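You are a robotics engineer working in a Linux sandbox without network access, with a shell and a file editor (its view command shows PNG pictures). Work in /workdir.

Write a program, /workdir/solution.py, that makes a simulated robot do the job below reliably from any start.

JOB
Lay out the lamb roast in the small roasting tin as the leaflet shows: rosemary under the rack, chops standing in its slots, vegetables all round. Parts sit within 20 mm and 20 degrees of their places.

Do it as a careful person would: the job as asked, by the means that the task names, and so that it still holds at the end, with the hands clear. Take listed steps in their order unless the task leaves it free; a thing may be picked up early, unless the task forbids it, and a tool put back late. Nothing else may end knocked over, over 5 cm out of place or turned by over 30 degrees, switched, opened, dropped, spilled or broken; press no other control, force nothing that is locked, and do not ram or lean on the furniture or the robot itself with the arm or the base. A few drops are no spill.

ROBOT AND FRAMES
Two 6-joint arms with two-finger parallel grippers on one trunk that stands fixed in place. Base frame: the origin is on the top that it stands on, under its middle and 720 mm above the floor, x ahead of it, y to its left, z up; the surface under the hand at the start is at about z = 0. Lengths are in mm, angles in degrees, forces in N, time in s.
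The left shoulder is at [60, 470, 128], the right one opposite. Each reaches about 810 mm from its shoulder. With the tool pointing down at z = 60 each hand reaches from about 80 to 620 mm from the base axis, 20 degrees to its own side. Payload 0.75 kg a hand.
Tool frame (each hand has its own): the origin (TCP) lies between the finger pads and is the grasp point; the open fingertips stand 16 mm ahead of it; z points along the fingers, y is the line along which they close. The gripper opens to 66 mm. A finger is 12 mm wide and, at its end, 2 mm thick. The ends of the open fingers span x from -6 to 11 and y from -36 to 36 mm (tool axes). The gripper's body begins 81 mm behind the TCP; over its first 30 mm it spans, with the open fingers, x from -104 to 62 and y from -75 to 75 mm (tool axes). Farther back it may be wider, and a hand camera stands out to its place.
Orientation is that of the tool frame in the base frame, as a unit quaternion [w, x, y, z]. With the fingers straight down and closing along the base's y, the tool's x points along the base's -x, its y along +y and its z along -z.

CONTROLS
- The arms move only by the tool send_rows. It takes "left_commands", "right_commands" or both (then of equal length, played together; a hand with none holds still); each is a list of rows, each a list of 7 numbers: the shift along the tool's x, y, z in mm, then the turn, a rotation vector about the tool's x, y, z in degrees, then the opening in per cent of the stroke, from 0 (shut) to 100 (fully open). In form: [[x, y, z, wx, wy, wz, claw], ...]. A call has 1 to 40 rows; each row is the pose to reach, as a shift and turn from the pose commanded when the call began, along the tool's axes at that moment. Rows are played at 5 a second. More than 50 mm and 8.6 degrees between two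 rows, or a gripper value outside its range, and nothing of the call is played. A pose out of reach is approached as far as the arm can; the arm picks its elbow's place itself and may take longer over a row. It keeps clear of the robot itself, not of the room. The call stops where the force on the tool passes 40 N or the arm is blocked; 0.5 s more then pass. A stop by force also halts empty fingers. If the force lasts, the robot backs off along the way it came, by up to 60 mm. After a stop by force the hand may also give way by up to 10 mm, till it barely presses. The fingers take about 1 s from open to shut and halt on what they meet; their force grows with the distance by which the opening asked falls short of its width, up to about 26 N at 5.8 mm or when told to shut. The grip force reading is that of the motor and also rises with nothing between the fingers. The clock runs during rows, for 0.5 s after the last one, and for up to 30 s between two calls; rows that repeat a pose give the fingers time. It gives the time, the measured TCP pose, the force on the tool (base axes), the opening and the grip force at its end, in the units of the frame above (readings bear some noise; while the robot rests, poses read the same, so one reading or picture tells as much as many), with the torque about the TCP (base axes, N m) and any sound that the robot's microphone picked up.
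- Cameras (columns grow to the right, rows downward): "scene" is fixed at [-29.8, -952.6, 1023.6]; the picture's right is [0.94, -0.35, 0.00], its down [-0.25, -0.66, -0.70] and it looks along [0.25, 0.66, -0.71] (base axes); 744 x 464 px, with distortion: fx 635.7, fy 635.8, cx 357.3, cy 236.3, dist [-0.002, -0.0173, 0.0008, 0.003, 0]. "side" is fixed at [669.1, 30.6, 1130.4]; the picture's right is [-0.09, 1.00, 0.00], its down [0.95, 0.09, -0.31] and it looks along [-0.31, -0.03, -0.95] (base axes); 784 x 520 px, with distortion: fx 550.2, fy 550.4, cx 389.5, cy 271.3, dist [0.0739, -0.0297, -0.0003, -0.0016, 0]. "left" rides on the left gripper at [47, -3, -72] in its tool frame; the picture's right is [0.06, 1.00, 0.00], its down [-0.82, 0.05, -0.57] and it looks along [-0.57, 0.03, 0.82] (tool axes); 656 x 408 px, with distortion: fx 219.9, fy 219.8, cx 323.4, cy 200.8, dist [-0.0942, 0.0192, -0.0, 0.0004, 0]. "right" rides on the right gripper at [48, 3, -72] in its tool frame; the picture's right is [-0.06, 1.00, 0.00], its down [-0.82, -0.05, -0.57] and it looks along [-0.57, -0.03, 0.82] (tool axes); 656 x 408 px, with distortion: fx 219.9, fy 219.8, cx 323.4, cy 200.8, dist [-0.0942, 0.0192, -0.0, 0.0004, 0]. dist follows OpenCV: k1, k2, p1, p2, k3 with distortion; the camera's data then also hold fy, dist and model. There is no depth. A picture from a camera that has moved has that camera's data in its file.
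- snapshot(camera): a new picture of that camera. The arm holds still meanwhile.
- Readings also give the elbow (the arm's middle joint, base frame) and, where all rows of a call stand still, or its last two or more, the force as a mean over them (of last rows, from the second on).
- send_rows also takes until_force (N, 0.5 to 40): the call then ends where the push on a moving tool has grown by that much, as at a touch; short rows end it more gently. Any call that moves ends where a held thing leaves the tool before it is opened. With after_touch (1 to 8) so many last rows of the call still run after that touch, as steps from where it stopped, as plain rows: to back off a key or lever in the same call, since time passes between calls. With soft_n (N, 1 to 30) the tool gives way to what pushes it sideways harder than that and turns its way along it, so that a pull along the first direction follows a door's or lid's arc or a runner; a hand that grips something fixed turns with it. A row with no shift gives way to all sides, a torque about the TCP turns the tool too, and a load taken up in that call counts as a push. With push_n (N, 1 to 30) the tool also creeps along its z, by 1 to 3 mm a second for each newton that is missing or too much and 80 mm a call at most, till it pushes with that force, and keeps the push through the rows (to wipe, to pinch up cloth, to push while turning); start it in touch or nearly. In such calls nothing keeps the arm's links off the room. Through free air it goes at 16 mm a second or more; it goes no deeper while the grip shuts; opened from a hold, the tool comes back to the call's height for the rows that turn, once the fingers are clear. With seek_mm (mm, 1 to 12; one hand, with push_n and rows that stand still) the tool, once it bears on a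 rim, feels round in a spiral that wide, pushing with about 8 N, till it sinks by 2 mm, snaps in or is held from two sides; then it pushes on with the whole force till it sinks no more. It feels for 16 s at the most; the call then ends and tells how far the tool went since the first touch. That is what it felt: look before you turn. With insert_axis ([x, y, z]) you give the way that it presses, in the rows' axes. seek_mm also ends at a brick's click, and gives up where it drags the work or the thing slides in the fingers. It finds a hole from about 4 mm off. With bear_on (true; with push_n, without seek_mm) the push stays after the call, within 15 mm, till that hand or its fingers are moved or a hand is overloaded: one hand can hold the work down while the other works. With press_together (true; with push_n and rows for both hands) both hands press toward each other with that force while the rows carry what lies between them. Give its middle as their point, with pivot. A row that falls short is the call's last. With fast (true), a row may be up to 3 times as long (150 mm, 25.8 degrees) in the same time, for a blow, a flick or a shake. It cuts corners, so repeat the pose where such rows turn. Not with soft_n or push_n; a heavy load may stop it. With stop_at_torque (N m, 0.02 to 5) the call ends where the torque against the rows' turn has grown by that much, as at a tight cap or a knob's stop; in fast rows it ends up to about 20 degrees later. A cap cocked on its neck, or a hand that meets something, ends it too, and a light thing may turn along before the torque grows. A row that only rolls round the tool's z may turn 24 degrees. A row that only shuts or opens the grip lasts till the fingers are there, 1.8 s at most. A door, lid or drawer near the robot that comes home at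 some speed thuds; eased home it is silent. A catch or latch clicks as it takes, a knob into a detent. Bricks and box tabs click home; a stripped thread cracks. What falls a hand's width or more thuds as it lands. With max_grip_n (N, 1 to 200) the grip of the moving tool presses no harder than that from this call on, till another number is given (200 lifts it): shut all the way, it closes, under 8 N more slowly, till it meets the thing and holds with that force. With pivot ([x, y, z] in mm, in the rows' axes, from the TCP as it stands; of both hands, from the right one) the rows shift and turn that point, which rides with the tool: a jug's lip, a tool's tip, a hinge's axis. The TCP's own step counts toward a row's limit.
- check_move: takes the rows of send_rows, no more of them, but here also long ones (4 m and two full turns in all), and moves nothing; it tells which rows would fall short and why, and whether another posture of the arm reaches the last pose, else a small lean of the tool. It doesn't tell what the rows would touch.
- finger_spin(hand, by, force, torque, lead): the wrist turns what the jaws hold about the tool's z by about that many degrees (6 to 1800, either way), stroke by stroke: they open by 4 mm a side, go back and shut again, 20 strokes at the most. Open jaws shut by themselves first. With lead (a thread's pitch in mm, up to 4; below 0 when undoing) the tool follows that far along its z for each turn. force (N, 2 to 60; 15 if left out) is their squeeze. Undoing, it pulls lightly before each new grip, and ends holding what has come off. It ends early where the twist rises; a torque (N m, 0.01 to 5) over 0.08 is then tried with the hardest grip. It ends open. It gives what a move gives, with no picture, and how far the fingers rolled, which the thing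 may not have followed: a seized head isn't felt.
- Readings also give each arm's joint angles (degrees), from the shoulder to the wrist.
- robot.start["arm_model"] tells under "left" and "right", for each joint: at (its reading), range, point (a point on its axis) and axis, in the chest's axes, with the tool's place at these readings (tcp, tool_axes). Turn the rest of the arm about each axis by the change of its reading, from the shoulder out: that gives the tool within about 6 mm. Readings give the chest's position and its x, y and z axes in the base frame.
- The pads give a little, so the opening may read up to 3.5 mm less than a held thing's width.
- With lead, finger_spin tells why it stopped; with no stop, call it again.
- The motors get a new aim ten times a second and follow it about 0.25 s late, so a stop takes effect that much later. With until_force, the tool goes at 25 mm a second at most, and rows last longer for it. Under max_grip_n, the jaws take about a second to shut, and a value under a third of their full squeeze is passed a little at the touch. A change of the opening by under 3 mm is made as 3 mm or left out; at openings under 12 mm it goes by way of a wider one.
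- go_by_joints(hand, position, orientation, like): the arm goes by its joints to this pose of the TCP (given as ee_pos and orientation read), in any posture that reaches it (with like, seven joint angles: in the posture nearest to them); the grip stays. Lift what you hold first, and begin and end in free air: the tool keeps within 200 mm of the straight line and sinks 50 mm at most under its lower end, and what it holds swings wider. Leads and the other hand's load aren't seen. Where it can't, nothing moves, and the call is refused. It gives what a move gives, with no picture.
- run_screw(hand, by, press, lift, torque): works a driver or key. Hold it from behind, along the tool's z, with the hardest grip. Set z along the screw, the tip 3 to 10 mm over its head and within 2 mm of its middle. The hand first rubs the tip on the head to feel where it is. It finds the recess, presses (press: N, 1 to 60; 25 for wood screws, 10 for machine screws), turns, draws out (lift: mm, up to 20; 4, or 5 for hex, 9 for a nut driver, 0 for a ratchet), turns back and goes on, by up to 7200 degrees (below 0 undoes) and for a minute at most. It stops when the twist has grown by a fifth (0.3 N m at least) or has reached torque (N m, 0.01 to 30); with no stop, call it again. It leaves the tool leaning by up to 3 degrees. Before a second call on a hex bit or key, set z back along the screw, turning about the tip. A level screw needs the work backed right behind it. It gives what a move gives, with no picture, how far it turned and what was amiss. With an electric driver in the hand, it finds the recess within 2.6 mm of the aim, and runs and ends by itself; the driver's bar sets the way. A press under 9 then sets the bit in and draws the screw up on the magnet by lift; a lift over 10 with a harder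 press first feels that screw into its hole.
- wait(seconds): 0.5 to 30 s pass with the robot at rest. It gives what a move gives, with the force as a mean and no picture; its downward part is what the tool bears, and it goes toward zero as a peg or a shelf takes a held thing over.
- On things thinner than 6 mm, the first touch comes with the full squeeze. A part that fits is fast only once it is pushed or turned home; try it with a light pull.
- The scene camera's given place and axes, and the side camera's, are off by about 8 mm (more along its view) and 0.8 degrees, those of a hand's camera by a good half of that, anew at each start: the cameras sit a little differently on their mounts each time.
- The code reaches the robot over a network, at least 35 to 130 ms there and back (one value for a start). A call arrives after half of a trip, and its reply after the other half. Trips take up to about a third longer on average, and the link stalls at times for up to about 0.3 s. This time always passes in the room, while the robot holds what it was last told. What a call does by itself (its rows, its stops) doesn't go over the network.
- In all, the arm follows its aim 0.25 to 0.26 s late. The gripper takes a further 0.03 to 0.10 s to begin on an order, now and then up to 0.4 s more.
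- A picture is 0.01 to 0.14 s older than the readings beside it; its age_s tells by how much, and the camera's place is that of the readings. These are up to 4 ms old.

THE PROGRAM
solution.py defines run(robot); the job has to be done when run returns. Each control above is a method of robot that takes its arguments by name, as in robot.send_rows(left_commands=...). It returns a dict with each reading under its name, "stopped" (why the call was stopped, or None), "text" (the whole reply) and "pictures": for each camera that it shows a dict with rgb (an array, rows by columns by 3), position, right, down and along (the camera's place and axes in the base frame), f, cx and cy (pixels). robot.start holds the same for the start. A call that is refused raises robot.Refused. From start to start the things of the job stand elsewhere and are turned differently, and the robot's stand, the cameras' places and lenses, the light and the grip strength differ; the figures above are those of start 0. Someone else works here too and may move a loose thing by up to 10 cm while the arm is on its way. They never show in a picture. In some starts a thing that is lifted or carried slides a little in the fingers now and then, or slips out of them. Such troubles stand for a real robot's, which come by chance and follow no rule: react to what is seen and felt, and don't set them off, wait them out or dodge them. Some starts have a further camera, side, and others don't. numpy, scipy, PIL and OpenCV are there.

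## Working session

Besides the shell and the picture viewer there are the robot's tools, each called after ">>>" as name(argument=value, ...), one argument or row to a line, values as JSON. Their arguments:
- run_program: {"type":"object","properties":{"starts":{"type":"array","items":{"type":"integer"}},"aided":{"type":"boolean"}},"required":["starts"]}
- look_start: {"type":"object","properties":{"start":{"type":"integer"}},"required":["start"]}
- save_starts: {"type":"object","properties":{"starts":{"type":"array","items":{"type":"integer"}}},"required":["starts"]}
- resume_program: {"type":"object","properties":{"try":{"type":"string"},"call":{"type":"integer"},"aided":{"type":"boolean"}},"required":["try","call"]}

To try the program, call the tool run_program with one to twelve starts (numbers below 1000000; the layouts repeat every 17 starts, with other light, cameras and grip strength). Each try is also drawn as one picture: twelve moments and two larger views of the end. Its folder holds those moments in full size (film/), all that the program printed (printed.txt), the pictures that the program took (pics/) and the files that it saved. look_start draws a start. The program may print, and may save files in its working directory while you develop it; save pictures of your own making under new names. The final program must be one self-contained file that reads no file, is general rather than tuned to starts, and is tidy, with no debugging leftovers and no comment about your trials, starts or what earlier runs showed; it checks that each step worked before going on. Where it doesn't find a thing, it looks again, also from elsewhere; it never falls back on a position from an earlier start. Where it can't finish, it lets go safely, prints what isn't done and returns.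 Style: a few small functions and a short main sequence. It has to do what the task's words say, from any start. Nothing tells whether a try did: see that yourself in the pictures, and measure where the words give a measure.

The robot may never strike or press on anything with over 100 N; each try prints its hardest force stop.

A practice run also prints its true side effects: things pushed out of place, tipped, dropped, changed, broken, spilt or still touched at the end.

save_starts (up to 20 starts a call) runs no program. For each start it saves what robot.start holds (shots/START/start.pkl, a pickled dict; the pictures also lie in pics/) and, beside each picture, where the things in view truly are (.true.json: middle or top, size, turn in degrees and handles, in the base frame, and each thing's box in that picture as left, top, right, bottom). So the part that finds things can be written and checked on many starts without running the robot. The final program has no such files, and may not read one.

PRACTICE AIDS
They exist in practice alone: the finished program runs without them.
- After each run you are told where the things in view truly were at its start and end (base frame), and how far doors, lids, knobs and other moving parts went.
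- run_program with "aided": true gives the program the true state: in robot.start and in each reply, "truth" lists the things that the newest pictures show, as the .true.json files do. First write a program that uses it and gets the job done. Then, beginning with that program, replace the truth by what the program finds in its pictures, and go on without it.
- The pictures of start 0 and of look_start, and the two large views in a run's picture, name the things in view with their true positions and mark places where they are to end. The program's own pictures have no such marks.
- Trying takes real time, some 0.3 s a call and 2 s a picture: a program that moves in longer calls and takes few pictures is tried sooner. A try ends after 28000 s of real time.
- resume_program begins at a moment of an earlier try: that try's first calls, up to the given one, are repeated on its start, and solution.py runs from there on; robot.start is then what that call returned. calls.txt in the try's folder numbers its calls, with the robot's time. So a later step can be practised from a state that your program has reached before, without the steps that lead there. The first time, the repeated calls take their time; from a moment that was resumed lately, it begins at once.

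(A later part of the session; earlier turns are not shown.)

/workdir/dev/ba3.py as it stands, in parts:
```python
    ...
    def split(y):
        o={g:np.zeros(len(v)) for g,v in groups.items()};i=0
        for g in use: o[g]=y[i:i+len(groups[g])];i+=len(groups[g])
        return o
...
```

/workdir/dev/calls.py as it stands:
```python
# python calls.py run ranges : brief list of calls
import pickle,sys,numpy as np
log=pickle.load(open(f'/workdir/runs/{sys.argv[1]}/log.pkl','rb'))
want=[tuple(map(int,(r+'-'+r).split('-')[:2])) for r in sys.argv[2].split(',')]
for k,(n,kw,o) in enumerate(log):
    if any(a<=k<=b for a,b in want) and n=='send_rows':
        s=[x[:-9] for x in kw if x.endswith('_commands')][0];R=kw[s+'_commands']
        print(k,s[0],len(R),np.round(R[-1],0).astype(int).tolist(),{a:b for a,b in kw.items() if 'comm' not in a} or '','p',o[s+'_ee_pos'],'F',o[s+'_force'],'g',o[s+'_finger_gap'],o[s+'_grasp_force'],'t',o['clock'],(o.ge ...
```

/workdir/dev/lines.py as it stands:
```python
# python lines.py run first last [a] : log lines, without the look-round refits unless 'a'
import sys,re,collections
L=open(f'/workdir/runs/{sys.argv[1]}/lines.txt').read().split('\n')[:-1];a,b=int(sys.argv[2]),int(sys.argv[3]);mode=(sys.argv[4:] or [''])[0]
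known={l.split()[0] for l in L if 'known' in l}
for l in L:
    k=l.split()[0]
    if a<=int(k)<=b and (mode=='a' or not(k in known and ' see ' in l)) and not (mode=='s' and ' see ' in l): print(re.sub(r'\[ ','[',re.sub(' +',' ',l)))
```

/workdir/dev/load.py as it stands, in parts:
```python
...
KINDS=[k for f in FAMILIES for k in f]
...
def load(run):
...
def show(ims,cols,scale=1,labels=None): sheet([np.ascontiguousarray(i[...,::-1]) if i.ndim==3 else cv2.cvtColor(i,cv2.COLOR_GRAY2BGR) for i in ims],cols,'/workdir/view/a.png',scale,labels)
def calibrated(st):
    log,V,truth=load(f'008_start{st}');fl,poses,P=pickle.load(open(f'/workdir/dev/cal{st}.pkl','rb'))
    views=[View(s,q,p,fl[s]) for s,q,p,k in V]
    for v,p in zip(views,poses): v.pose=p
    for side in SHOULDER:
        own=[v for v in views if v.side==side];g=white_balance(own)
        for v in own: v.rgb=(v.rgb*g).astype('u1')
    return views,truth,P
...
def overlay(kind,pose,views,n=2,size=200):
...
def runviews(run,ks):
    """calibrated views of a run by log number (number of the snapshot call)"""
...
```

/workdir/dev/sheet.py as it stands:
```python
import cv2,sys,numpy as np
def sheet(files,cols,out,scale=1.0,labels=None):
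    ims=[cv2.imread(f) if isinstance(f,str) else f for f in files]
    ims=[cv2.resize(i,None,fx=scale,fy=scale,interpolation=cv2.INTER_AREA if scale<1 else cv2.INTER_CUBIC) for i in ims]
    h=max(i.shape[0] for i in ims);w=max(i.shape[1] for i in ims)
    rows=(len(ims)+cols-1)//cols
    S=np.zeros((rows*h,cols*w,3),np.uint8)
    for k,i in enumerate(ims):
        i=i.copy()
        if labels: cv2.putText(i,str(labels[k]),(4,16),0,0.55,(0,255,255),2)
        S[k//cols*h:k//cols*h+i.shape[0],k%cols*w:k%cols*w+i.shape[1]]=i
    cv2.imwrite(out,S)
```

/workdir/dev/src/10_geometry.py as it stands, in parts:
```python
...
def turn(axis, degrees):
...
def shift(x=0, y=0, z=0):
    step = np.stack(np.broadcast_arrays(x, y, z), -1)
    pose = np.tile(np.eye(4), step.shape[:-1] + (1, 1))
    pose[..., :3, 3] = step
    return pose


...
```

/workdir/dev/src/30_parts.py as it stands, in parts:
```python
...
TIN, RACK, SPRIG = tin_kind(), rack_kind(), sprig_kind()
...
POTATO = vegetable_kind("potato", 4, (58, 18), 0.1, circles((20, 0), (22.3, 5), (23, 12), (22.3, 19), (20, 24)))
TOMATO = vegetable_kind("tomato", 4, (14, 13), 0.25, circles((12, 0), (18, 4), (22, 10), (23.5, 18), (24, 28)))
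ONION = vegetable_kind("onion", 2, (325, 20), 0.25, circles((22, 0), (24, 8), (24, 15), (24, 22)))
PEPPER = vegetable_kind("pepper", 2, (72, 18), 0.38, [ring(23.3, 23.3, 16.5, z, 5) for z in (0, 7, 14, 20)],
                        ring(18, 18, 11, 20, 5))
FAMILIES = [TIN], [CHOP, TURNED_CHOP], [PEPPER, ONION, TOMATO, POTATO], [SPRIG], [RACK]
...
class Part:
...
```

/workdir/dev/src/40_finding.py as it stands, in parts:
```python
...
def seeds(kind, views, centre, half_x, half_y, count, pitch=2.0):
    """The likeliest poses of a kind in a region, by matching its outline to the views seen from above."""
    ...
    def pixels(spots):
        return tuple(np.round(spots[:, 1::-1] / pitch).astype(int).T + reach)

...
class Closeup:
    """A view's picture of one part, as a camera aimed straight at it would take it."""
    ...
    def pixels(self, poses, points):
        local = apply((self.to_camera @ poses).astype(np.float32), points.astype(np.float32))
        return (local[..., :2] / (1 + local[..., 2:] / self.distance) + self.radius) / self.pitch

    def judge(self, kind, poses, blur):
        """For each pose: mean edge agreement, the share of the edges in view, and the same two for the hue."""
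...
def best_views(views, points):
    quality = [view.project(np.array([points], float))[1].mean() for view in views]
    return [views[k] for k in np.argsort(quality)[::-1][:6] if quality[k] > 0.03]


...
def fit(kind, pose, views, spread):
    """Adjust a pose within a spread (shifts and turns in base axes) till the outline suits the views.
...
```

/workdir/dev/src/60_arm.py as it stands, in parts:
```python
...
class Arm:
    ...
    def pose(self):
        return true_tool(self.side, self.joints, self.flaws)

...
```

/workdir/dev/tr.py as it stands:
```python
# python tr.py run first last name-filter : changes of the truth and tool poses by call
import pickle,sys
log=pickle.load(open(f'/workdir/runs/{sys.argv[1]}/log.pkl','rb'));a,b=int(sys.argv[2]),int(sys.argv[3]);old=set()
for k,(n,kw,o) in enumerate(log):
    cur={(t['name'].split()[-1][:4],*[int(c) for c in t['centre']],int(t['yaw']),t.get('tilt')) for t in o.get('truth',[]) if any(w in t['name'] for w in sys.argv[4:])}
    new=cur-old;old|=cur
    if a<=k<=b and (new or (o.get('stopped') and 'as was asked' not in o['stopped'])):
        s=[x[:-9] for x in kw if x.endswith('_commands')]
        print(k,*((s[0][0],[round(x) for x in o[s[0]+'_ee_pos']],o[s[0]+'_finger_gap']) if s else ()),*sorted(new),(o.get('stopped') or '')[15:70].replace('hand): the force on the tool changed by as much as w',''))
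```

>>> run_program(
  starts=[69,74,79,80,81,82],
  aided=true,
)

```text
start 69: the program ran to its end; ended at 1346 s after 815 calls; force stops 0; side effects: none; picture: runs/018_start69/film.png
truly, at the start (base frame, mm): small roasting tin middle [299.0, -14.0, 23.0], turned 178.0 degrees; long rosemary sprig middle [126.0, 267.0, 5.0], turned 48.0 degrees; long rosemary sprig middle [525.0, 19.0, 5.0], turned 77.0 degrees; wire chop rack middle [583.0, 269.0, 29.0], turned -72.0 degrees; lamb chop middle [251.0, 372.0, 23.0], turned -7.0 degrees; lamb chop middle [340.0, 384.0, 23.0], turned -9.0 degrees; lamb chop middle [426.0, 392.0, 23.0], turned -6.0 degrees; lamb chop middle [265.0, 223.0, 23.0], turned 173.0 degrees; lamb chop middle [342.0, 230.0, 23.0], turned 170.0 degrees; potato round middle [509.0, -375.0, 24.0], turned 58.0 degrees; potato round middle [240.0, -328.0, 24.0], turned 114.0 degrees; potato round middle [387.0, -538.0, 12.0], turned 16.0 degrees; potato round middle [577.0, -474.0, 12.0], turned 4.0 degrees; tomato half middle [407.0, -289.0, 26.0], turned -34.0 degrees; tomato half middle [134.0, -207.0, 14.0], turned -11.0 degrees; tomato half middle [517.0, -108.0, 14.0], turned -117.0 degrees
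truly, at the end (base frame, mm): small roasting tin middle [299.0, -13.0, 23.0], turned 178.0 degrees; long rosemary sprig middle [302.0, -39.0, 9.0], turned 11.0 degrees; long rosemary sprig middle [298.0, 2.0, 9.0], turned 1.0 degrees; wire chop rack middle [297.0, -14.0, 33.0], turned 178.0 degrees; lamb chop middle [263.0, -11.0, 82.0], turned -2.0 degrees; lamb chop middle [360.0, -17.0, 82.0], turned -2.0 degrees; lamb chop middle [235.0, -11.0, 82.0], turned -2.0 degrees; lamb chop middle [299.0, -17.0, 82.0], turned -1.0 degrees; lamb chop middle [329.0, -14.0, 82.0], turned 0.0 degrees; potato round middle [178.0, 73.0, 16.0], turned 173.0 degrees; potato round middle [417.0, -99.0, 16.0], turned 104.0 degrees; potato round middle [172.0, -93.0, 16.0], turned -19.0 degrees; potato round middle [425.0, 62.0, 16.0], turned 43.0 degrees; tomato half middle [232.0, -93.0, 18.0], turned 101.0 degrees; tomato half middle [356.0, -96.0, 18.0], turned -123.0 degrees; tomato half middle [363.0, 64.0, 18.0], turned -70.0 degrees
The roast is laid out.
calls 816 cpu 209

start 74: the program ran to its end; ended at 1816 s after 996 calls; force stops 0; side effects: none; picture: runs/018_start74/film.png
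truly, at the start (base frame, mm): small roasting tin middle [340.0, 60.0, 23.0], turned -90.0 degrees; long rosemary sprig middle [103.0, 160.0, 5.0], turned -136.0 degrees; long rosemary sprig middle [438.0, 364.0, 17.0], turned -90.0 degrees; wire chop rack middle [594.0, 408.0, 29.0], turned 33.0 degrees; lamb chop middle [242.0, 516.0, 23.0], turned -13.0 degrees; lamb chop middle [332.0, 518.0, 23.0], turned -15.0 degrees; lamb chop middle [418.0, 516.0, 23.0], turned -12.0 degrees; lamb chop middle [239.0, 366.0, 23.0], turned 167.0 degrees; lamb chop middle [316.0, 365.0, 23.0], turned 164.0 degrees; potato round middle [543.0, -56.0, 12.0], turned 30.0 degrees; potato round middle [317.0, -155.0, 24.0], turned 135.0 degrees; potato round middle [540.0, -198.0, 20.0], turned 167.0 degrees; potato round middle [575.0, -277.0, 12.0], turned 157.0 degrees; tomato half middle [490.0, -272.0, 26.0], turned 77.0 degrees; tomato half middle [535.0, -129.0, 17.0], turned -3.0 degrees; tomato half middle [405.0, -270.0, 26.0], turned 150.0 degrees
truly, at the end (base frame, mm): small roasting tin middle [340.0, 60.0, 23.0], turned -90.0 degrees; long rosemary sprig middle [355.0, 63.0, 9.0], turned -90.0 degrees; long rosemary sprig middle [313.0, 64.0, 9.0], turned -87.0 degrees; wire chop rack middle [337.0, 63.0, 33.0], turned 91.0 degrees; lamb chop middle [336.0, 127.0, 82.0], turned -90.0 degrees; lamb chop middle [335.0, 95.0, 82.0], turned -89.0 degrees; lamb chop middle [333.0, 64.0, 82.0], turned -90.0 degrees; lamb chop middle [342.0, 1.0, 82.0], turned -92.0 degrees; lamb chop middle [342.0, 32.0, 82.0], turned -92.0 degrees; potato round middle [422.0, -63.0, 16.0], turned -74.0 degrees; potato round middle [266.0, 185.0, 16.0], turned -134.0 degrees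; potato round middle [260.0, -59.0, 16.0], turned -107.0 degrees; potato round middle [420.0, 185.0, 16.0], turned -31.0 degrees; tomato half middle [419.0, -2.0, 18.0], turned 75.0 degrees; tomato half middle [262.0, 122.0, 18.0], turned -42.0 degrees; tomato half middle [259.0, -1.0, 18.0], turned 134.0 degrees
Looking again: the tomato is not where it was
Looking again: the tomato is not where it was
The roast is laid out.
calls 997 cpu 361

start 79: the program ran to its end; ended at 1497 s after 892 calls; force stops 1, the hardest at 70 N; side effects: none; picture: runs/018_start79/film.png
truly, at the start (base frame, mm): small roasting tin middle [311.0, 49.0, 23.0], turned -96.0 degrees; long rosemary sprig middle [406.0, 290.0, 17.0], turned -158.0 degrees; long rosemary sprig middle [546.0, 482.0, 5.0], turned 141.0 degrees; wire chop rack middle [595.0, 367.0, 29.0], turned -8.0 degrees; lamb chop middle [222.0, 482.0, 23.0], turned -11.0 degrees; lamb chop middle [311.0, 487.0, 23.0], turned -13.0 degrees; lamb chop middle [397.0, 488.0, 23.0], turned -10.0 degrees; lamb chop middle [224.0, 332.0, 23.0], turned 169.0 degrees; lamb chop middle [301.0, 333.0, 23.0], turned 166.0 degrees; potato round middle [163.0, -317.0, 12.0], turned -36.0 degrees; potato round middle [325.0, -190.0, 24.0], turned -50.0 degrees; potato round middle [596.0, -272.0, 12.0], turned 64.0 degrees; potato round middle [559.0, -406.0, 12.0], turned -95.0 degrees; tomato half middle [181.0, -210.0, 17.0], turned 107.0 degrees; tomato half middle [255.0, -441.0, 14.0], turned 180.0 degrees; tomato half middle [525.0, -179.0, 26.0], turned 71.0 degrees
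truly, at the end (base frame, mm): small roasting tin middle [311.0, 49.0, 23.0], turned -96.0 degrees; long rosemary sprig middle [292.0, 53.0, 9.0], turned -95.0 degrees; long rosemary sprig middle [328.0, 49.0, 9.0], turned -97.0 degrees; wire chop rack middle [310.0, 44.0, 33.0], turned 82.0 degrees; lamb chop middle [316.0, 108.0, 82.0], turned -97.0 degrees; lamb chop middle [302.0, -18.0, 82.0], turned -97.0 degrees; lamb chop middle [311.0, 77.0, 82.0], turned -97.0 degrees; lamb chop middle [307.0, 46.0, 82.0], turned -96.0 degrees; lamb chop middle [309.0, 15.0, 82.0], turned -98.0 degrees; potato round middle [379.0, -80.0, 16.0], turned 76.0 degrees; potato round middle [246.0, 176.0, 16.0], turned -88.0 degrees; potato round middle [220.0, -63.0, 16.0], turned -103.0 degrees; potato round middle [406.0, 161.0, 16.0], turned -15.0 degrees; tomato half middle [237.0, 114.0, 18.0], turned -34.0 degrees; tomato half middle [384.0, -20.0, 18.0], turned -82.0 degrees; tomato half middle [226.0, -3.0, 18.0], turned 35.0 degrees
The roast is laid out.
calls 893 cpu 288

start 80: the program ran to its end; ended at 1269 s after 543 calls; force stops 0; side effects: none; picture: runs/018_start80/film.png
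truly, at the start (base frame, mm): small roasting tin middle [342.0, -24.0, 23.0], turned -90.0 degrees; long rosemary sprig middle [401.0, 242.0, 17.0], turned 90.0 degrees; long rosemary sprig middle [532.0, 22.0, 5.0], turned -118.0 degrees; wire chop rack middle [580.0, 197.0, 29.0], turned 11.0 degrees; lamb chop middle [222.0, 409.0, 23.0], turned -12.0 degrees; lamb chop middle [312.0, 412.0, 23.0], turned -14.0 degrees; lamb chop middle [398.0, 411.0, 23.0], turned -11.0 degrees; lamb chop middle [222.0, 259.0, 23.0], turned 168.0 degrees; lamb chop middle [299.0, 259.0, 23.0], turned 165.0 degrees; potato round middle [516.0, -377.0, 24.0], turned 98.0 degrees; potato round middle [165.0, -175.0, 12.0], turned 27.0 degrees; potato round middle [222.0, -517.0, 19.0], turned -54.0 degrees; potato round middle [530.0, -121.0, 12.0], turned -161.0 degrees; tomato half middle [492.0, -303.0, 26.0], turned 80.0 degrees; tomato half middle [345.0, -285.0, 26.0], turned -16.0 degrees; tomato half middle [333.0, -405.0, 26.0], turned -36.0 degrees
truly, at the end (base frame, mm): small roasting tin middle [338.0, -26.0, 23.0], turned -90.0 degrees; long rosemary sprig middle [316.0, -23.0, 9.0], turned -91.0 degrees; long rosemary sprig middle [352.0, -24.0, 9.0], turned -91.0 degrees; wire chop rack middle [371.0, 1.0, 33.0], turned 92.0 degrees; lamb chop middle [222.0, 409.0, 23.0], turned -12.0 degrees; lamb chop middle [312.0, 412.0, 23.0], turned -14.0 degrees; lamb chop middle [398.0, 411.0, 23.0], turned -11.0 degrees; lamb chop middle [258.0, -92.0, 46.0], turned -93.0 degrees; lamb chop middle [299.0, 259.0, 23.0], turned 165.0 degrees; potato round middle [516.0, -377.0, 24.0], turned 98.0 degrees; potato round middle [165.0, -175.0, 12.0], turned 27.0 degrees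; potato round middle [222.0, -517.0, 19.0], turned -54.0 degrees; potato round middle [530.0, -121.0, 12.0], turned -161.0 degrees; tomato half middle [492.0, -303.0, 26.0], turned 80.0 degrees; tomato half middle [345.0, -285.0, 26.0], turned -16.0 degrees; tomato half middle [333.0, -405.0, 26.0], turned -36.0 degrees
Looking again: the fingers did not get round the sprig
Looking again: the fingers did not get round the sprig
Looking again: the fingers did not get round the sprig
Looking again: the chop is not where it was
Looking again: the rack did not get down to its place
Looking again: the rack did not get down to its place
Not in place: sprig, rack, chop, chop, chop, chop, chop, potato, potato, potato, potato, tomato, tomato, tomato, tomato, pepper, pepper, onion, onion
calls 544 cpu 397

start 81: the program ran to its end; ended at 1892 s after 1051 calls; force stops 0; side effects: none; picture: runs/018_start81/film.png
truly, at the start (base frame, mm): small roasting tin middle [349.0, 19.0, 23.0], turned -180.0 degrees; long rosemary sprig middle [107.0, 199.0, 5.0], turned 105.0 degrees; long rosemary sprig middle [432.0, 241.0, 17.0], turned -89.0 degrees; wire chop rack middle [590.0, 351.0, 29.0], turned 127.0 degrees; lamb chop middle [234.0, 390.0, 23.0], turned -12.0 degrees; lamb chop middle [324.0, 393.0, 23.0], turned -14.0 degrees; lamb chop middle [410.0, 393.0, 23.0], turned -11.0 degrees; lamb chop middle [234.0, 240.0, 23.0], turned 168.0 degrees; lamb chop middle [311.0, 240.0, 23.0], turned 165.0 degrees; potato round middle [534.0, -197.0, 12.0], turned -39.0 degrees; potato round middle [140.0, -266.0, 12.0], turned -59.0 degrees; potato round middle [191.0, -189.0, 12.0], turned 86.0 degrees; potato round middle [368.0, -207.0,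 12.0], turned -124.0 degrees; tomato half middle [167.0, -366.0, 14.0], turned -80.0 degrees; tomato half middle [246.0, -284.0, 26.0], turned -120.0 degrees; tomato half middle [405.0, -370.0, 26.0], turned 150.0 degrees
truly, at the end (base frame, mm): small roasting tin middle [349.0, 19.0, 23.0], turned -180.0 degrees; long rosemary sprig middle [353.0, 3.0, 9.0], turned -180.0 degrees; long rosemary sprig middle [354.0, 41.0, 9.0], turned 179.0 degrees; wire chop rack middle [349.0, 22.0, 33.0], turned 1.0 degrees; lamb chop middle [412.0, 18.0, 82.0], turned 178.0 degrees; lamb chop middle [286.0, 23.0, 82.0], turned -179.0 degrees; lamb chop middle [381.0, 18.0, 82.0], turned -177.0 degrees; lamb chop middle [351.0, 25.0, 82.0], turned 179.0 degrees; lamb chop middle [319.0, 18.0, 82.0], turned -180.0 degrees; potato round middle [228.0, -65.0, 16.0], turned 158.0 degrees; potato round middle [228.0, 99.0, 16.0], turned 128.0 degrees; potato round middle [473.0, 100.0, 16.0], turned -179.0 degrees; potato round middle [474.0, -60.0, 16.0], turned -121.0 degrees; tomato half middle [288.0, -63.0, 18.0], turned 153.0 degrees; tomato half middle [246.0, -284.0, 26.0], turned -120.0 degrees; tomato half middle [411.0, 98.0, 18.0], turned 89.0 degrees
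Not in place: onion
calls 1052 cpu 320

start 82: the program ran to its end; ended at 1731 s after 992 calls; force stops 1, the hardest at 56 N; side effects: none; picture: runs/018_start82/film.png
truly, at the start (base frame, mm): small roasting tin middle [328.0, 54.0, 23.0], turned -91.0 degrees; long rosemary sprig middle [550.0, 464.0, 5.0], turned -47.0 degrees; long rosemary sprig middle [50.0, 280.0, 5.0], turned 106.0 degrees; wire chop rack middle [531.0, 254.0, 29.0], turned -86.0 degrees; lamb chop middle [242.0, 507.0, 23.0], turned -15.0 degrees; lamb chop middle [332.0, 505.0, 23.0], turned -17.0 degrees; lamb chop middle [418.0, 500.0, 23.0], turned -14.0 degrees; lamb chop middle [234.0, 356.0, 23.0], turned 165.0 degrees; lamb chop middle [311.0, 353.0, 23.0], turned 162.0 degrees; potato round middle [140.0, -224.0, 12.0], turned -21.0 degrees; potato round middle [518.0, -160.0, 24.0], turned -137.0 degrees; potato round middle [151.0, -9.0, 12.0], turned -12.0 degrees; potato round middle [526.0, 4.0, 12.0], turned -106.0 degrees; tomato half middle [225.0, -223.0, 26.0], turned -11.0 degrees; tomato half middle [276.0, -350.0, 26.0], turned 132.0 degrees; tomato half middle [475.0, -447.0, 14.0], turned -84.0 degrees
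truly, at the end (base frame, mm): small roasting tin middle [328.0, 54.0, 23.0], turned -91.0 degrees; long rosemary sprig middle [306.0, 54.0, 9.0], turned -83.0 degrees; long rosemary sprig middle [344.0, 55.0, 9.0], turned -90.0 degrees; wire chop rack middle [326.0, 62.0, 33.0], turned 91.0 degrees; lamb chop middle [324.0, 124.0, 82.0], turned -92.0 degrees; lamb chop middle [326.0, 63.0, 82.0], turned -89.0 degrees; lamb chop middle [324.0, 95.0, 82.0], turned -90.0 degrees; lamb chop middle [324.0, 2.0, 82.0], turned -89.0 degrees; lamb chop middle [328.0, 32.0, 82.0], turned -88.0 degrees; potato round middle [248.0, -68.0, 16.0], turned 124.0 degrees; potato round middle [408.0, -70.0, 16.0], turned 139.0 degrees; potato round middle [248.0, 178.0, 16.0], turned -152.0 degrees; potato round middle [410.0, 178.0, 16.0], turned -1.0 degrees; tomato half middle [250.0, 116.0, 18.0], turned -131.0 degrees; tomato half middle [409.0, 115.0, 18.0], turned 45.0 degrees; tomato half middle [246.0, -7.0, 18.0], turned -46.0 degrees
The roast is laid out.
calls 993 cpu 295
```

```bash
cd /workdir/dev; python lines.py 018_start80 0 600 | cut -c1-150
```

```text
50 found ti14 ch17 ch17 ch17 ch16 ch16 to18 to17 to17 pe16 to15 po14 po14 po14 po14 on16 pe13 on14 sp28 sp21 ra16
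50 sprig left 0.1 [396.9 259.4 16.8] -> [326.4 -21.8 3.2] lean 0 0
52 see sprig 3.10 [-2.6 1.8 -0.5 -3.2] at [394. 252. 11.4] 1.0
54 see sprig 3.05 [-3.3 -1. 0. 1. ] at [395.1 248.7 11.4] 1.0
63 down 13.6 [0.3 0.3 1.1] [-0.1 -0.1 -0.3]
66 eased 2.0 [-0.1 0.4 1.1]
67 gap 21.4 3.0
70 gap 21.1
80 down 17.1 [0.6 -0.2 1.5] [0. 0.1 0.5]
84 see tin 1.20 [-0.3 -1.1 0.5 -0.4] at [339.3 -21.3 1.2] 0.4
84 see sprig 3.70 [-1.1 3.4 0.3 0. ] at [329.8 -20.6 3.4] 1.0
84 sprig right 9.6 [526.9 22.2 6.2] -> [356.4 -21.4 3.2] lean 25 25
87 see sprig 3.19 [2.9 -0.6 -0.5 1.2] at [528.7 23.1 0.7] 1.0
89 see sprig 2.83 [-1.2 -0.8 1.2 -0.3] at [528.6 24.6 1.9] 1.0
96 down 7.8 [4.8 -1.5 11.1] [0.4 -0.6 0.4]
97 SETBACK the fingers did not get round the sprig
110 known ti ch ch ch ch ch to to to pe to po po po po on pe on sp sp ra
110 sprig right 9.2 [525.8 21.4 5.8] -> [520. -210. 0.] lean 20 20
113 see sprig 3.49 [-1.3 0.3 -0.3 -1.4] at [530.3 25.7 0.5] 1.0
115 see sprig 3.67 [0.3 0.3 0.2 0.1] at [530.4 25.2 0.7] 1.0
122 down 7.5 [5.3 -1.4 8.2] [-0.5 0.5 0.6]
123 SETBACK the fingers did not get round the sprig
136 known ti ch ch ch ch ch to to to pe to po po po po on pe on sp sp ra
136 sprig right 15.0 [526.6 21.6 5.2] -> [540. -240. 0.] lean 20 20
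139 see sprig 3.27 [-0.6 -0. -0.5 0.6] at [530.4 25.4 -0.3] 0.9
141 see sprig 2.86 [0.1 -1.3 0.4 -1.4] at [529.3 26. 0.1] 1.0
150 down 11.2 [7.4 -2.7 2.8] [0.4 -1.2 1.7]
151 SETBACK the fingers did not get round the sprig
164 known ti ch ch ch ch ch to to to pe to po po po po on pe on sp sp ra
164 sprig right 12.1 [526.2 21.4 4.8] -> [352.5 -22.9 3.1] lean 35 35
167 see sprig 3.40 [-1.3 -0. -0. -2.5] at [530.3 25.9 -0.2] 1.0
169 see sprig 3.10 [-3.9 0.8 -1.6 2.6] at [533. 29. -1.7] 1.0
176 down 7.3 [0. -0.8 5.7] [-0.1 -0. -0.3]
178 eased 2.3 [0.1 -0.4 6.4]
179 gap 21.4 3.4
182 gap 21.4
192 down 8.5 [0.8 2.1 -1.9] [-0. -0.7 -0.3]
196 see tin 1.39 [1.4 -0.2 0.2 -0.5] at [336.3 -24.4 0.8] 0.4
196 see sprig 3.31 [2.6 -0.8 0.1 2.1] at [351.8 -25.5 3.2] 1.0
196 rack left 0.1 [542.7 197.2 34.1] -> [336.5 -23. 3.1] lean 0 0
199 see rack 1.45 [0.1 -1.1 0. 0.6] at [543. 196.1 1.1] 1.0
201 see rack 1.47 [1.1 -0.5 -1.7 0. ] at [544.2 195.9 -0.5] 1.0
210 down 2.0 [0.6 0.6 0.2] [0.2 0.4 0.1]
211 gap 34.6 17.2
215 gap 34.6
224 down 7.5 [0.5 -1.4 1.9] [-0.4 0.1 0. ]
228 see tin 1.27 [-0.1 -0.1 1.4 -0.1] at [336.4 -22.9 1.9] 0.3
228 see rack 1.28 [-1.1 1.1 -0.2 -0.4] at [335.4 -24.1 2.9] 1.0
228 chop left 6.9 [211.9 279.1 23.4] -> [130. -30. 0.] lean 40 53
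230 see chop 1.85 [-1.2 1. -0.5 -0. ] at [216.9 319.8 24.6] 1.0
232 see chop 1.88 [1.3 -1. 0.5 0. ] at [215.9 319.3 23.3] 1.0
240 down 2.7 [0.3 -0.3 1.1] [-0.1 -0. -0.3]
241 gap 9.6 18.7
244 gap 9.2
252 down 7.6 [0.2 -1.6 3.8] [0.3 -0.7 0.3]
254 chop right 0.1 [126.2 -27.3 40.2] -> [335.5 -86.1 27.4] lean 0 0
257 see chop 1.46 [2. 2.5 -0.8 -2. ] at [130.9 -33.1 -0.8] 1.0
259 see chop 1.28 [-1. -0.3 0.5 3.3] at [131.3 -32.1 -0.3] 1.0
267 down 3.3 [0.4 0.2 1.2] [0.1 -0.1 0.3]
268 gap 8.6 21.2
271 see rack 1.56 [-1. -2.6 -0.7 0.3] at [338. -25.1 2.2] 0.8
273 see rack 1.87 [0.7 0.1 -1.1 0.8] at [337.8 -24.4 1.1] 0.7
273 gap 8.6
283 down 2.5 [-0.5 -0.1 -5.3] [0.1 -0.1 0.3]
287 see tin 1.62 [-0.6 0.8 -0.1 -0.4] at [337.3 -22.5 0.5] 0.2
287 see chop 0.97 [0. -1.1 -0.6 24. ] at [338.1 -86.4 25. ] 1.0
287 chop right 0.0 [333.9 -88.4 65.1] -> [339.1 -86.4 25.6] lean 0 0
289 see chop 0.45 [1.2 -0.4 -0.6 2.1] at [338.1 -87.7 24.4] 1.0
289 SETBACK the chop is not where it was
302 known ti ch ch ch ch to to to pe to po po po po on pe on sp sp ra ch
302 rack right 0.0 [338.5 5.5 35. ] -> [336.3 -23. 3.1] lean 0 0
305 see rack 1.57 [-0.4 0.5 -0.1 0.3] at [338. 5.1 1.8] 1.0
307 see rack 1.77 [-0.2 2.3 0.4 0.1] at [335.7 4.9 2.2] 1.0
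316 down 3.7 [0.8 0.3 -1.1] [0.1 0.1 0. ]
317 gap 34.6 18.4
320 gap 34.6
325 down 7.7 [0.6 1. 19.6] [0.3 0.4 -0.3]
328 gap 34.6
337 down 12.3 [0.8 0.8 -2.7] [0. -0.2 -0.1]
339 SETBACK the rack did not get down to its place
352 wider 0.84 0.84
352 known ti ch ch ch ch to to to pe to po po po po on pe on sp sp ch ra
352 rack right 0.0 [337.9 3.5 34.7] -> [336.2 -23.2 3.1] lean 0 0
355 see rack 1.53 [-0.8 0.9 -0.6 0.4] at [337.1 2.8 1.1] 1.0
357 see rack 1.70 [0. 1.8 0.3 0.3] at [335.2 2.8 1.4] 1.0
364 down -1.4 [-0.5 -1.3 0.5] [-0.7 -0.2 0. ]
365 gap 34.6 18.2
368 gap 34.6
374 down 8.4 [5. -2.4 11.3] [-0.5 -0.3 0.4]
377 gap 34.6
385 down 13.7 [7.4 0.6 10.2] [1.3 0.9 0.3]
387 SETBACK the rack did not get down to its place
400 wider 0.52 0.51
400 wider 0.85 0.88
400 known ti ch ch ch ch to to to pe to po po po po on pe on sp ch ra
447 wider 0.91 0.93
447 known ti ch ch ch ch to to to pe to po po po po on pe on sp ch ra
494 wider 0.83 0.88
494 known ti ch ch ch ch to to to pe to po po po po on pe on sp ch ra
541 wider 0.96 0.96
541 known ti ch ch ch ch to to to pe to po po po po on pe on sp ch ra
```

View /workdir/runs/018_start80/film.png

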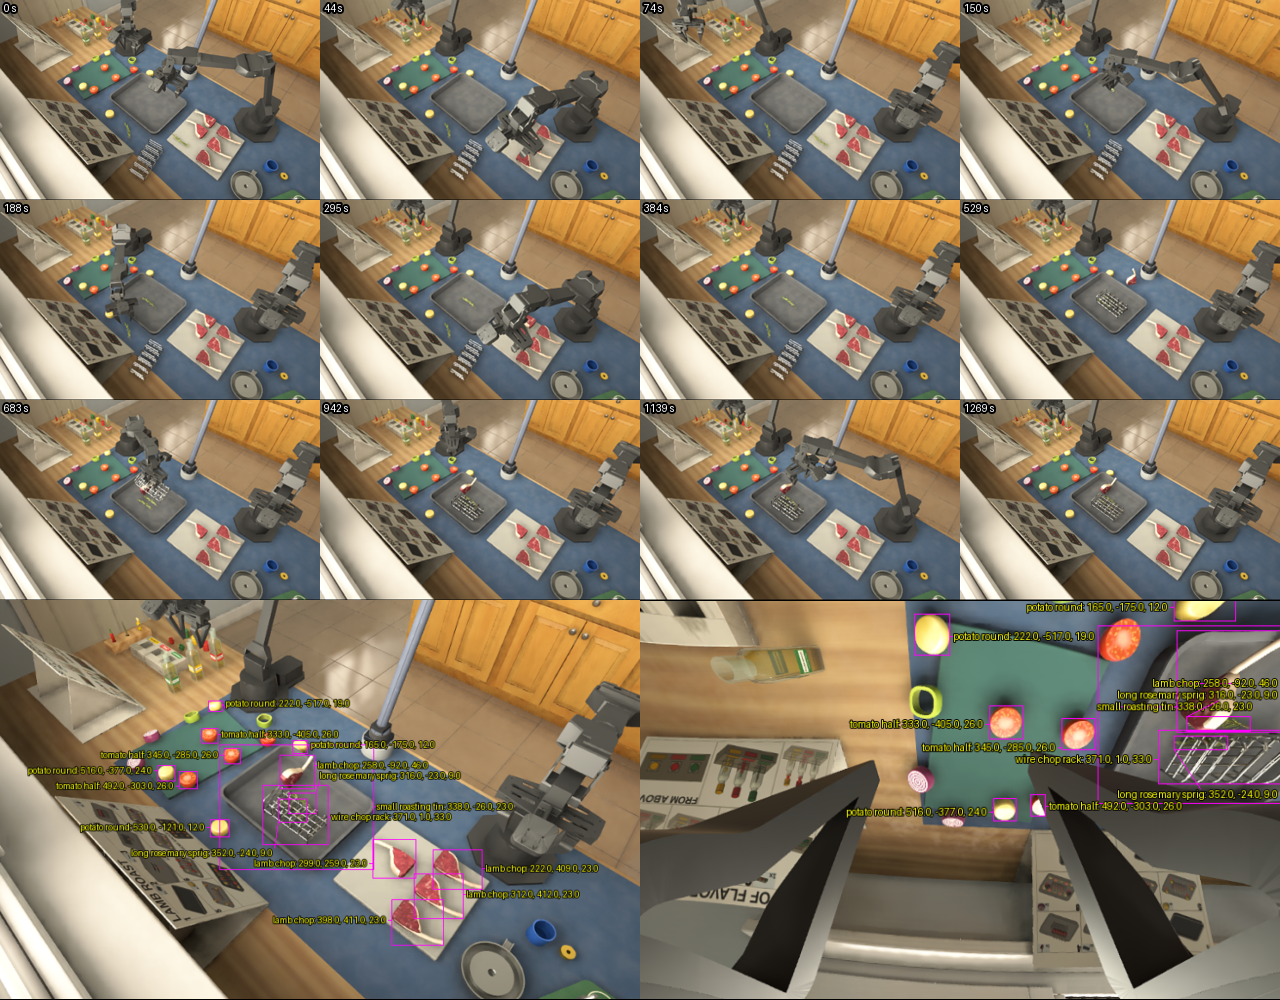

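```bash
cd /workdir/dev; head -1 ../runs/018_start81/lines.txt; python lines.py 018_start81 690 1100 | cut -c1-130 | grep -v "gap\|see tin"; for s in 79 82; do python tr.py 018_start$s 0 2000 zzz; done
```

```text
50 found ti14 ch16 ch16 ch16 ch16 ch15 to17 to16 to16 pe16 pe15 to15 on15 po14 po14 po13 po13 sp36 sp26 ra17
702 down 1.8 [-1. 1. -2.9] [0.2 0.2 0.1]
706 see tomato 1.62 [-0. 3.2 -3.3 1.4] at [413.6 -52.4 -1. ] 1.0
706 tomato right 2.6 [560.2 -507.3 13.5] -> [290.8 108.3 2.3] lean 10 10
708 see tomato 1.76 [-0.6 -0.2 1.9 0.8] at [559.6 -507.5 1.4] 1.0
710 see tomato 1.77 [0.4 1.1 -1.7 -0.4] at [560. -506.4 -0.3] 1.0
718 down 3.3 [-1.2 -0.2 0.8] [-0.2 0.1 -0.1]
731 down -0.3 [-2.3 0.9 -2.3] [-0.4 -0.3 -0. ]
735 see tomato 1.75 [2.4 1.6 0.3 0.1] at [289.1 110.6 2.6] 1.0
735 tomato right 0.3 [177.1 -362.2 11.5] -> [294.5 -56.6 2.3] lean 10 10
737 see tomato 1.76 [-0.8 0.8 0.4 4.8] at [176.3 -361.4 -2. ] 1.0
739 see tomato 1.83 [-0.1 -0.9 -0.3 4.4] at [176.2 -362.2 -2.3] 1.0
746 down 11.0 [1. 0.5 6.5] [0.2 -0.2 0.2]
748 eased -2.9 [0.1 -0.5 6.7]
761 down 3.9 [-0.1 0.8 -1.7] [0.1 0.1 -0.4]
765 see tomato 1.78 [0.8 1.5 -0.8 -0.5] at [295.4 -58.1 1.5] 1.0
765 pepper right 5.8 [290. -391.8 20. ] -> [120. -50. 0.] lean 5 5
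767 see pepper 1.64 [0.1 0.5 0.1 0.4] at [289.7 -391.4 9.8] 1.0
769 see pepper 1.74 [-0. -0.1 0.2 -1.1] at [289.8 -391.5 9.9] 1.0
777 down 3.3 [-0.1 -0.7 1.8] [0. 0.1 0.3]
790 down 2.1 [1.9 -0.5 -2.4] [0. -0.2 0.1]
792 pepper left 1.6 [120. -50. 10.2] -> [355.5 101.2 2.3] lean 10 10
795 see pepper 1.76 [1. -4.8 1.5 0.3] at [122.1 -54.4 1.5] 1.0
797 see pepper 1.80 [0.1 -0.2 0. 0.1] at [122.3 -54.6 1.5] 1.0
805 down 2.5 [-0.4 0.6 -0.2] [-0.2 0. 0.2]
817 down 7.9 [0.5 -0.1 2.4] [0.3 -0.2 -0.2]
821 see pepper 1.65 [1.3 1.9 1.5 -1.3] at [355. 103.5 3.8] 1.0
821 pepper right 1.1 [458.1 -442.5 21. ] -> [351.9 -51.8 2.3] lean 15 15
824 see pepper 1.63 [0.1 0.1 -0.4 0.3] at [458.1 -442.3 10.4] 1.0
826 see pepper 1.70 [0.4 -0. 0.5 0.6] at [458.3 -442.1 10.9] 1.0
834 down 3.1 [0.1 1.7 1. ] [-0.4 -0.2 -0.3]
846 down 3.2 [-0.8 -1.2 -1.3] [0.5 0.4 -0.4]
850 see pepper 1.61 [1.7 0.6 -0.1 -0.7] at [350.3 -51.1 2.2] 1.0
850 onion right 23.4 [442.4 -527.7 9.4] -> [120. 90. 0.] lean 10 10
852 see onion 1.50 [-1.1 -0.1 -0.7 4.4] at [441.4 -527.8 -2.7] 1.0
854 see onion 1.65 [-0.5 0.7 -0.8 3.7] at [440.8 -527.2 -3.5] 1.0
862 down 2.8 [0.6 1.1 0.8] [0.2 -0. -0.3]
875 down 2.1 [-2.2 -0.7 -2.2] [0.2 -0.3 -0.3]
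877 onion left 19.1 [120. 90. 11.5] -> [475.5 32.5 2.3] lean 5 5
880 see onion 1.59 [2.4 -0.2 1.7 -0.3] at [118.1 88.5 1.7] 1.0
882 see onion 1.61 [-0.1 -0.1 1. 0.7] at [118.1 88.6 2.8] 1.0
890 down 3.5 [0.2 -0.2 0.9] [-0. 0.1 -0.1]
904 down 9.1 [2.4 -1.1 3.1] [0.4 -1. -0.7]
908 see onion 1.74 [3.6 -3.8 -2. 1.6] at [480. 29.8 0.3] 1.0
955 known ti ch ch ch ch ch to to to pe pe to on po po po po sp sp ra
1002 known ti ch ch ch ch ch to to to pe pe to on po po po po sp sp ra
1049 known ti ch ch ch ch ch to to to pe pe to on po po po po sp sp ra
409 l [156, 273, 17] 21.4 1 (left hand): the force on the tool passed its limit a
289 l [167, 262, 16] 20.1 1 (left hand): the force on the tool passed its limit a
661 r [245, 115, 22] 42.1 2 (right hand): the held thing left the tool; the comma
```

```bash
cd /workdir/dev; cat >> load.py <<'E'
def survey_views(run):
    V,log,S=runviews(run,range(52));V=[V[k] for k in sorted(V)][:22]
    for v,p in zip(V,S['poses']): v.pose=p
    return V,log,S
K={k.name:k for k in KINDS[::-1]}
E
cat > t_tmp.py <<'E'
exec(open('load.py').read())
views,log,S=survey_views('018_start81');VEG=PEPPER,ONION,TOMATO,POTATO;ims=[]
print(S['gains'])
L=[(n,p) for n,p,b in S['first'] if n in('tomato','onion')]+[('tomato',shift(254,-280,10))]
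for n,p in L:
    o=[]
    for k in ONION,TOMATO:
        f=fit(replace(k,share=.01),p,views,(3,3,3,0,0,3));m=f.middle;C=[Closeup(v,k,m,45) for v in best_views(views,f.points)]
        e,s,h,hs=sum(c.weight*c.judge(k,f.pose[None],.7)[:,0] for c in C);o.append('%s e%.2f h%.2f'%(k.name,e/s,h/hs))
    print(n,p[:3,3],o);ims+=[cv2.resize(c.image,(160,160)) for c in C[:3]]
show(ims,6)
E
python t_tmp.py; python calls.py 018_start79 404-412;  python calls.py 018_start82 284-292; python lines.py 018_start79 395 420;python lines.py 018_start82 275 300
```

```text
{'left': array([1.  , 0.93, 0.87]), 'right': array([1.  , 0.84, 0.75])}
tomato [ 560.22 -507.27   -0.51] ['onion e0.79 h0.10', 'tomato e0.80 h0.95']
tomato [ 279.06 -532.85   -8.58] ['onion e0.77 h0.51', 'tomato e0.78 h0.38']
tomato [ 414.83 -362.85   10.13] ['onion e0.77 h0.00', 'tomato e0.78 h0.99']
tomato [ 177.06 -362.23   -2.45] ['onion e0.69 h0.08', 'tomato e0.74 h0.91']
onion [ 442.43 -527.67   -2.03] ['onion e0.71 h0.55', 'tomato e0.70 h0.23']
tomato [ 254. -280.   10.] ['onion e0.73 h0.00', 'tomato e0.74 h0.99']
404 l 2 [0, 1, 8, 0, 0, 0, 0]  p [158.7, 267.7, 32.3] F [0.6, 0.8, 2.6] g 9.4 19.9 t 635.7 
405 l 2 [1, 0, 7, 0, 0, 0, 0]  p [158.9, 267.6, 25.6] F [0.3, 0.7, 3.4] g 9.4 19.7 t 636.7 
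406 l 2 [1, 0, 5, 0, 0, 0, 0]  p [158.9, 267.5, 19.5] F [-0.1, -1.0, 3.0] g 9.4 19.6 t 637.7 
407 l 2 [1, -1, 4, 0, 0, 0, 0]  p [159.5, 267.8, 16.4] F [-0.6, -0.2, 4.6] g 9.4 19.2 t 638.7 
408 l 2 [0, -1, 4, 0, 0, 0, 0]  p [159.6, 267.8, 16.2] F [-3.4, 6.6, 28.4] g 9.0 19.8 t 639.6 
409 l 1 [0, 0, 0, 0, 0, 0, 45] {'max_grip_n': 200} p [155.8, 272.8, 16.7] F [-0.9, 0.8, 0.4] g 21.4 0.1 t 640.5 stopped in row 1 (left hand): the force on the tool passed its limit at 70 N (the readings are from after the 
410 l 8 [-1, -3, -74, 0, 0, 0, 45]  p [156.5, 270.8, 85.9] F [0.5, -1.7, -4.2] g 30.0 0.1 t 642.7 
411 l 27 [-25, 62, -91, 0, -3, -180, 100]  p [175.3, 201.8, 176.5] F [-1.5, 2.3, -1.5] g 65.9 0.0 t 650.6 
284 l 2 [0, -1, 9, 0, 0, 0, 0]  p [172.8, 257.2, 35.4] F [0.0, -1.0, 2.0] g 9.4 15.5 t 491.6 
285 l 2 [0, 0, 9, 0, 0, 0, 0]  p [173.0, 256.4, 26.1] F [0.4, -1.1, 3.4] g 9.4 15.6 t 492.6 
286 l 2 [0, -1, 5, 0, 0, 0, 0]  p [172.0, 258.0, 21.7] F [0.4, -1.7, 3.6] g 9.4 15.3 t 493.6 
287 l 2 [-1, 0, 4, 0, 0, 0, 0]  p [172.0, 258.1, 16.0] F [0.9, 1.6, 3.2] g 9.4 15.3 t 494.7 
288 l 2 [-1, 1, 2, 0, 0, 1, 0]  p [172.1, 258.1, 15.8] F [-2.4, 5.0, 18.5] g 9.3 15.1 t 495.7 
289 l 1 [0, 0, 0, 0, 0, 0, 45] {'max_grip_n': 200} p [166.6, 262.2, 16.2] F [-0.1, 1.8, 1.2] g 20.1 0.1 t 497.0 stopped in row 1 (left hand): the force on the tool passed its limit at 56 N (the readings are from after the 
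290 l 8 [4, 3, -75, 0, 1, -1, 45]  p [170.1, 264.7, 86.3] F [0.3, 0.1, -4.8] g 30.1 0.0 t 499.2 
291 l 27 [-18, 71, -90, 0, 4, 179, 100]  p [211.5, 204.2, 179.0] F [-2.9, 3.9, -3.6] g 66.0 0.1 t 510.6 
396 down 3.3 [-0.5 0.1 1.2] [0.1 0. 0. ]
397 gap 9.4 20.2
400 gap 9.4
409 down 28.4 [0.8 -0.2 1.2] [0.1 0. 0.5]
411 chop left 7.0 [103.5 251.7 11. ] -> [130. 270. 0.] lean 40 53
413 see chop 1.77 [-2.7 4.5 0.2 0. ] at [62.6 252.3 13.7] 1.0
415 see chop 1.91 [0.5 0.5 0.4 -0. ] at [62.9 252.8 13.3] 1.0
276 down 3.8 [-1.7 -1.3 -0.1] [0.5 -0. 0.3]
277 gap 9.4 15.3
280 gap 9.4
289 down 18.5 [-0.3 1.5 -0.6] [0.2 0.2 -0.5]
291 chop left 7.0 [118. 236. 11.] -> [370. 260. 0.] lean 40 53
293 see chop 1.67 [-1.8 1.9 1.2 0. ] at [82.4 219.1 12.8] 1.0
295 see chop 1.85 [1.1 0.7 0.7 -0. ] at [82.5 220. 11.6] 1.0
```

View /workdir/view/a.png

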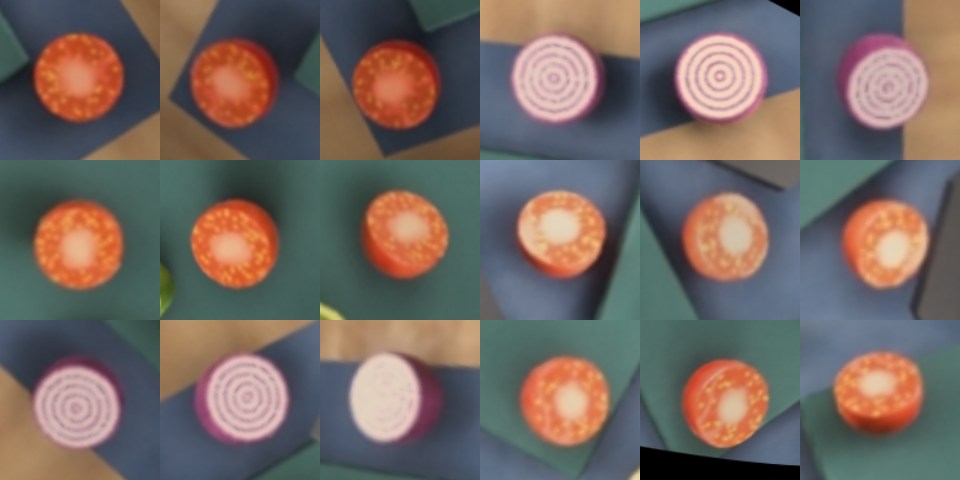

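```bash
cd /workdir/dev; cat > t_tmp.py <<'E'
exec(open('load.py').read())
views,log,S=survey_views('018_start80');p=[p for n,p,b in S['first'] if n=='rack'][0];V,_,_=runviews('018_start80',range(195,230));print(list(V))
for name,vs,P in (('survey',views,p),('vantage',[V[198]],p),('both',[V[198],V[200]],p),('after',[V[227]],shift(335.4,-24.1,2.9)@turn(Z,90))):
    print(name,[('%.2f'%f.belief,f.pose[:3,3].round().tolist()) for f in [fit(RACK,P@shift(x),vs,(3,3,3,0,0,3)) for x in(-31,0,31)]])
print([s[:2,3].tolist() for s in seeds(RACK,views,(345,-70),345,760,7)])
show(overlay(RACK,p,views,3,330)+overlay(RACK,p,[V[198],V[200]],2,330),3)
E
python t_tmp.py
cat > t_col0.py <<'E'
exec(open('load.py').read())
import os
D=[]
srcs=[('cal',st) for st in range(17)]+[('run',r.split('/')[-1]) for r in sorted(glob.glob('/workdir/runs/01[5678]_start*'))]
for src,st in srcs:
    if src=='cal': views,truth,P=calibrated(st);parts=pickle.load(open(f'parts{st}.pkl','rb'))
    else:
        try: views,log,S=survey_views(st);parts=S['first']
        except Exception as e: print(st,e);continue
    for n,p,b in parts:
        if not K[n].convex: continue
        if st=='018_start81' and n=='tomato' and p[2,3]<-8: n='onion';p=shift(z=6)@p
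        part=Part(K[n],p);C=[Closeup(v,K[n],part.middle,40) for v in best_views(views,part.points)]
        D.append((st,n,[(c.weight,c.image,c.layers[...,3],{k.name:c.pixels(p[None]@shift(z=K[n].level-k.level),k.coloured[:,:3]) for k in FAMILIES[2]}) for c in C]))
pickle.dump(D,open('col.pkl','wb'));print(len(D))
E
python t_col0.py
```

```text
[195, 198, 200, 227, 229]
survey [('1.28', [544.0, 197.0, 0.0]), ('1.59', [574.0, 205.0, -0.0]), ('1.38', [606.0, 212.0, -3.0])]
vantage [('1.46', [543.0, 196.0, 1.0]), ('1.88', [574.0, 204.0, -0.0]), ('1.72', [605.0, 210.0, -1.0])]
both [('1.58', [546.0, 197.0, -4.0]), ('1.99', [576.0, 203.0, -4.0]), ('1.77', [607.0, 209.0, -3.0])]
after [('0.92', [337.0, -55.0, 4.0]), ('1.28', [335.0, -24.0, 3.0]), ('1.80', [335.0, 7.0, 4.0])]
[[572.0, 204.0], [542.0, 198.0], [604.0, 210.0], [512.0, 192.0], [566.0, 240.0], [580.0, 168.0], [224.0, 274.0]]
418
```

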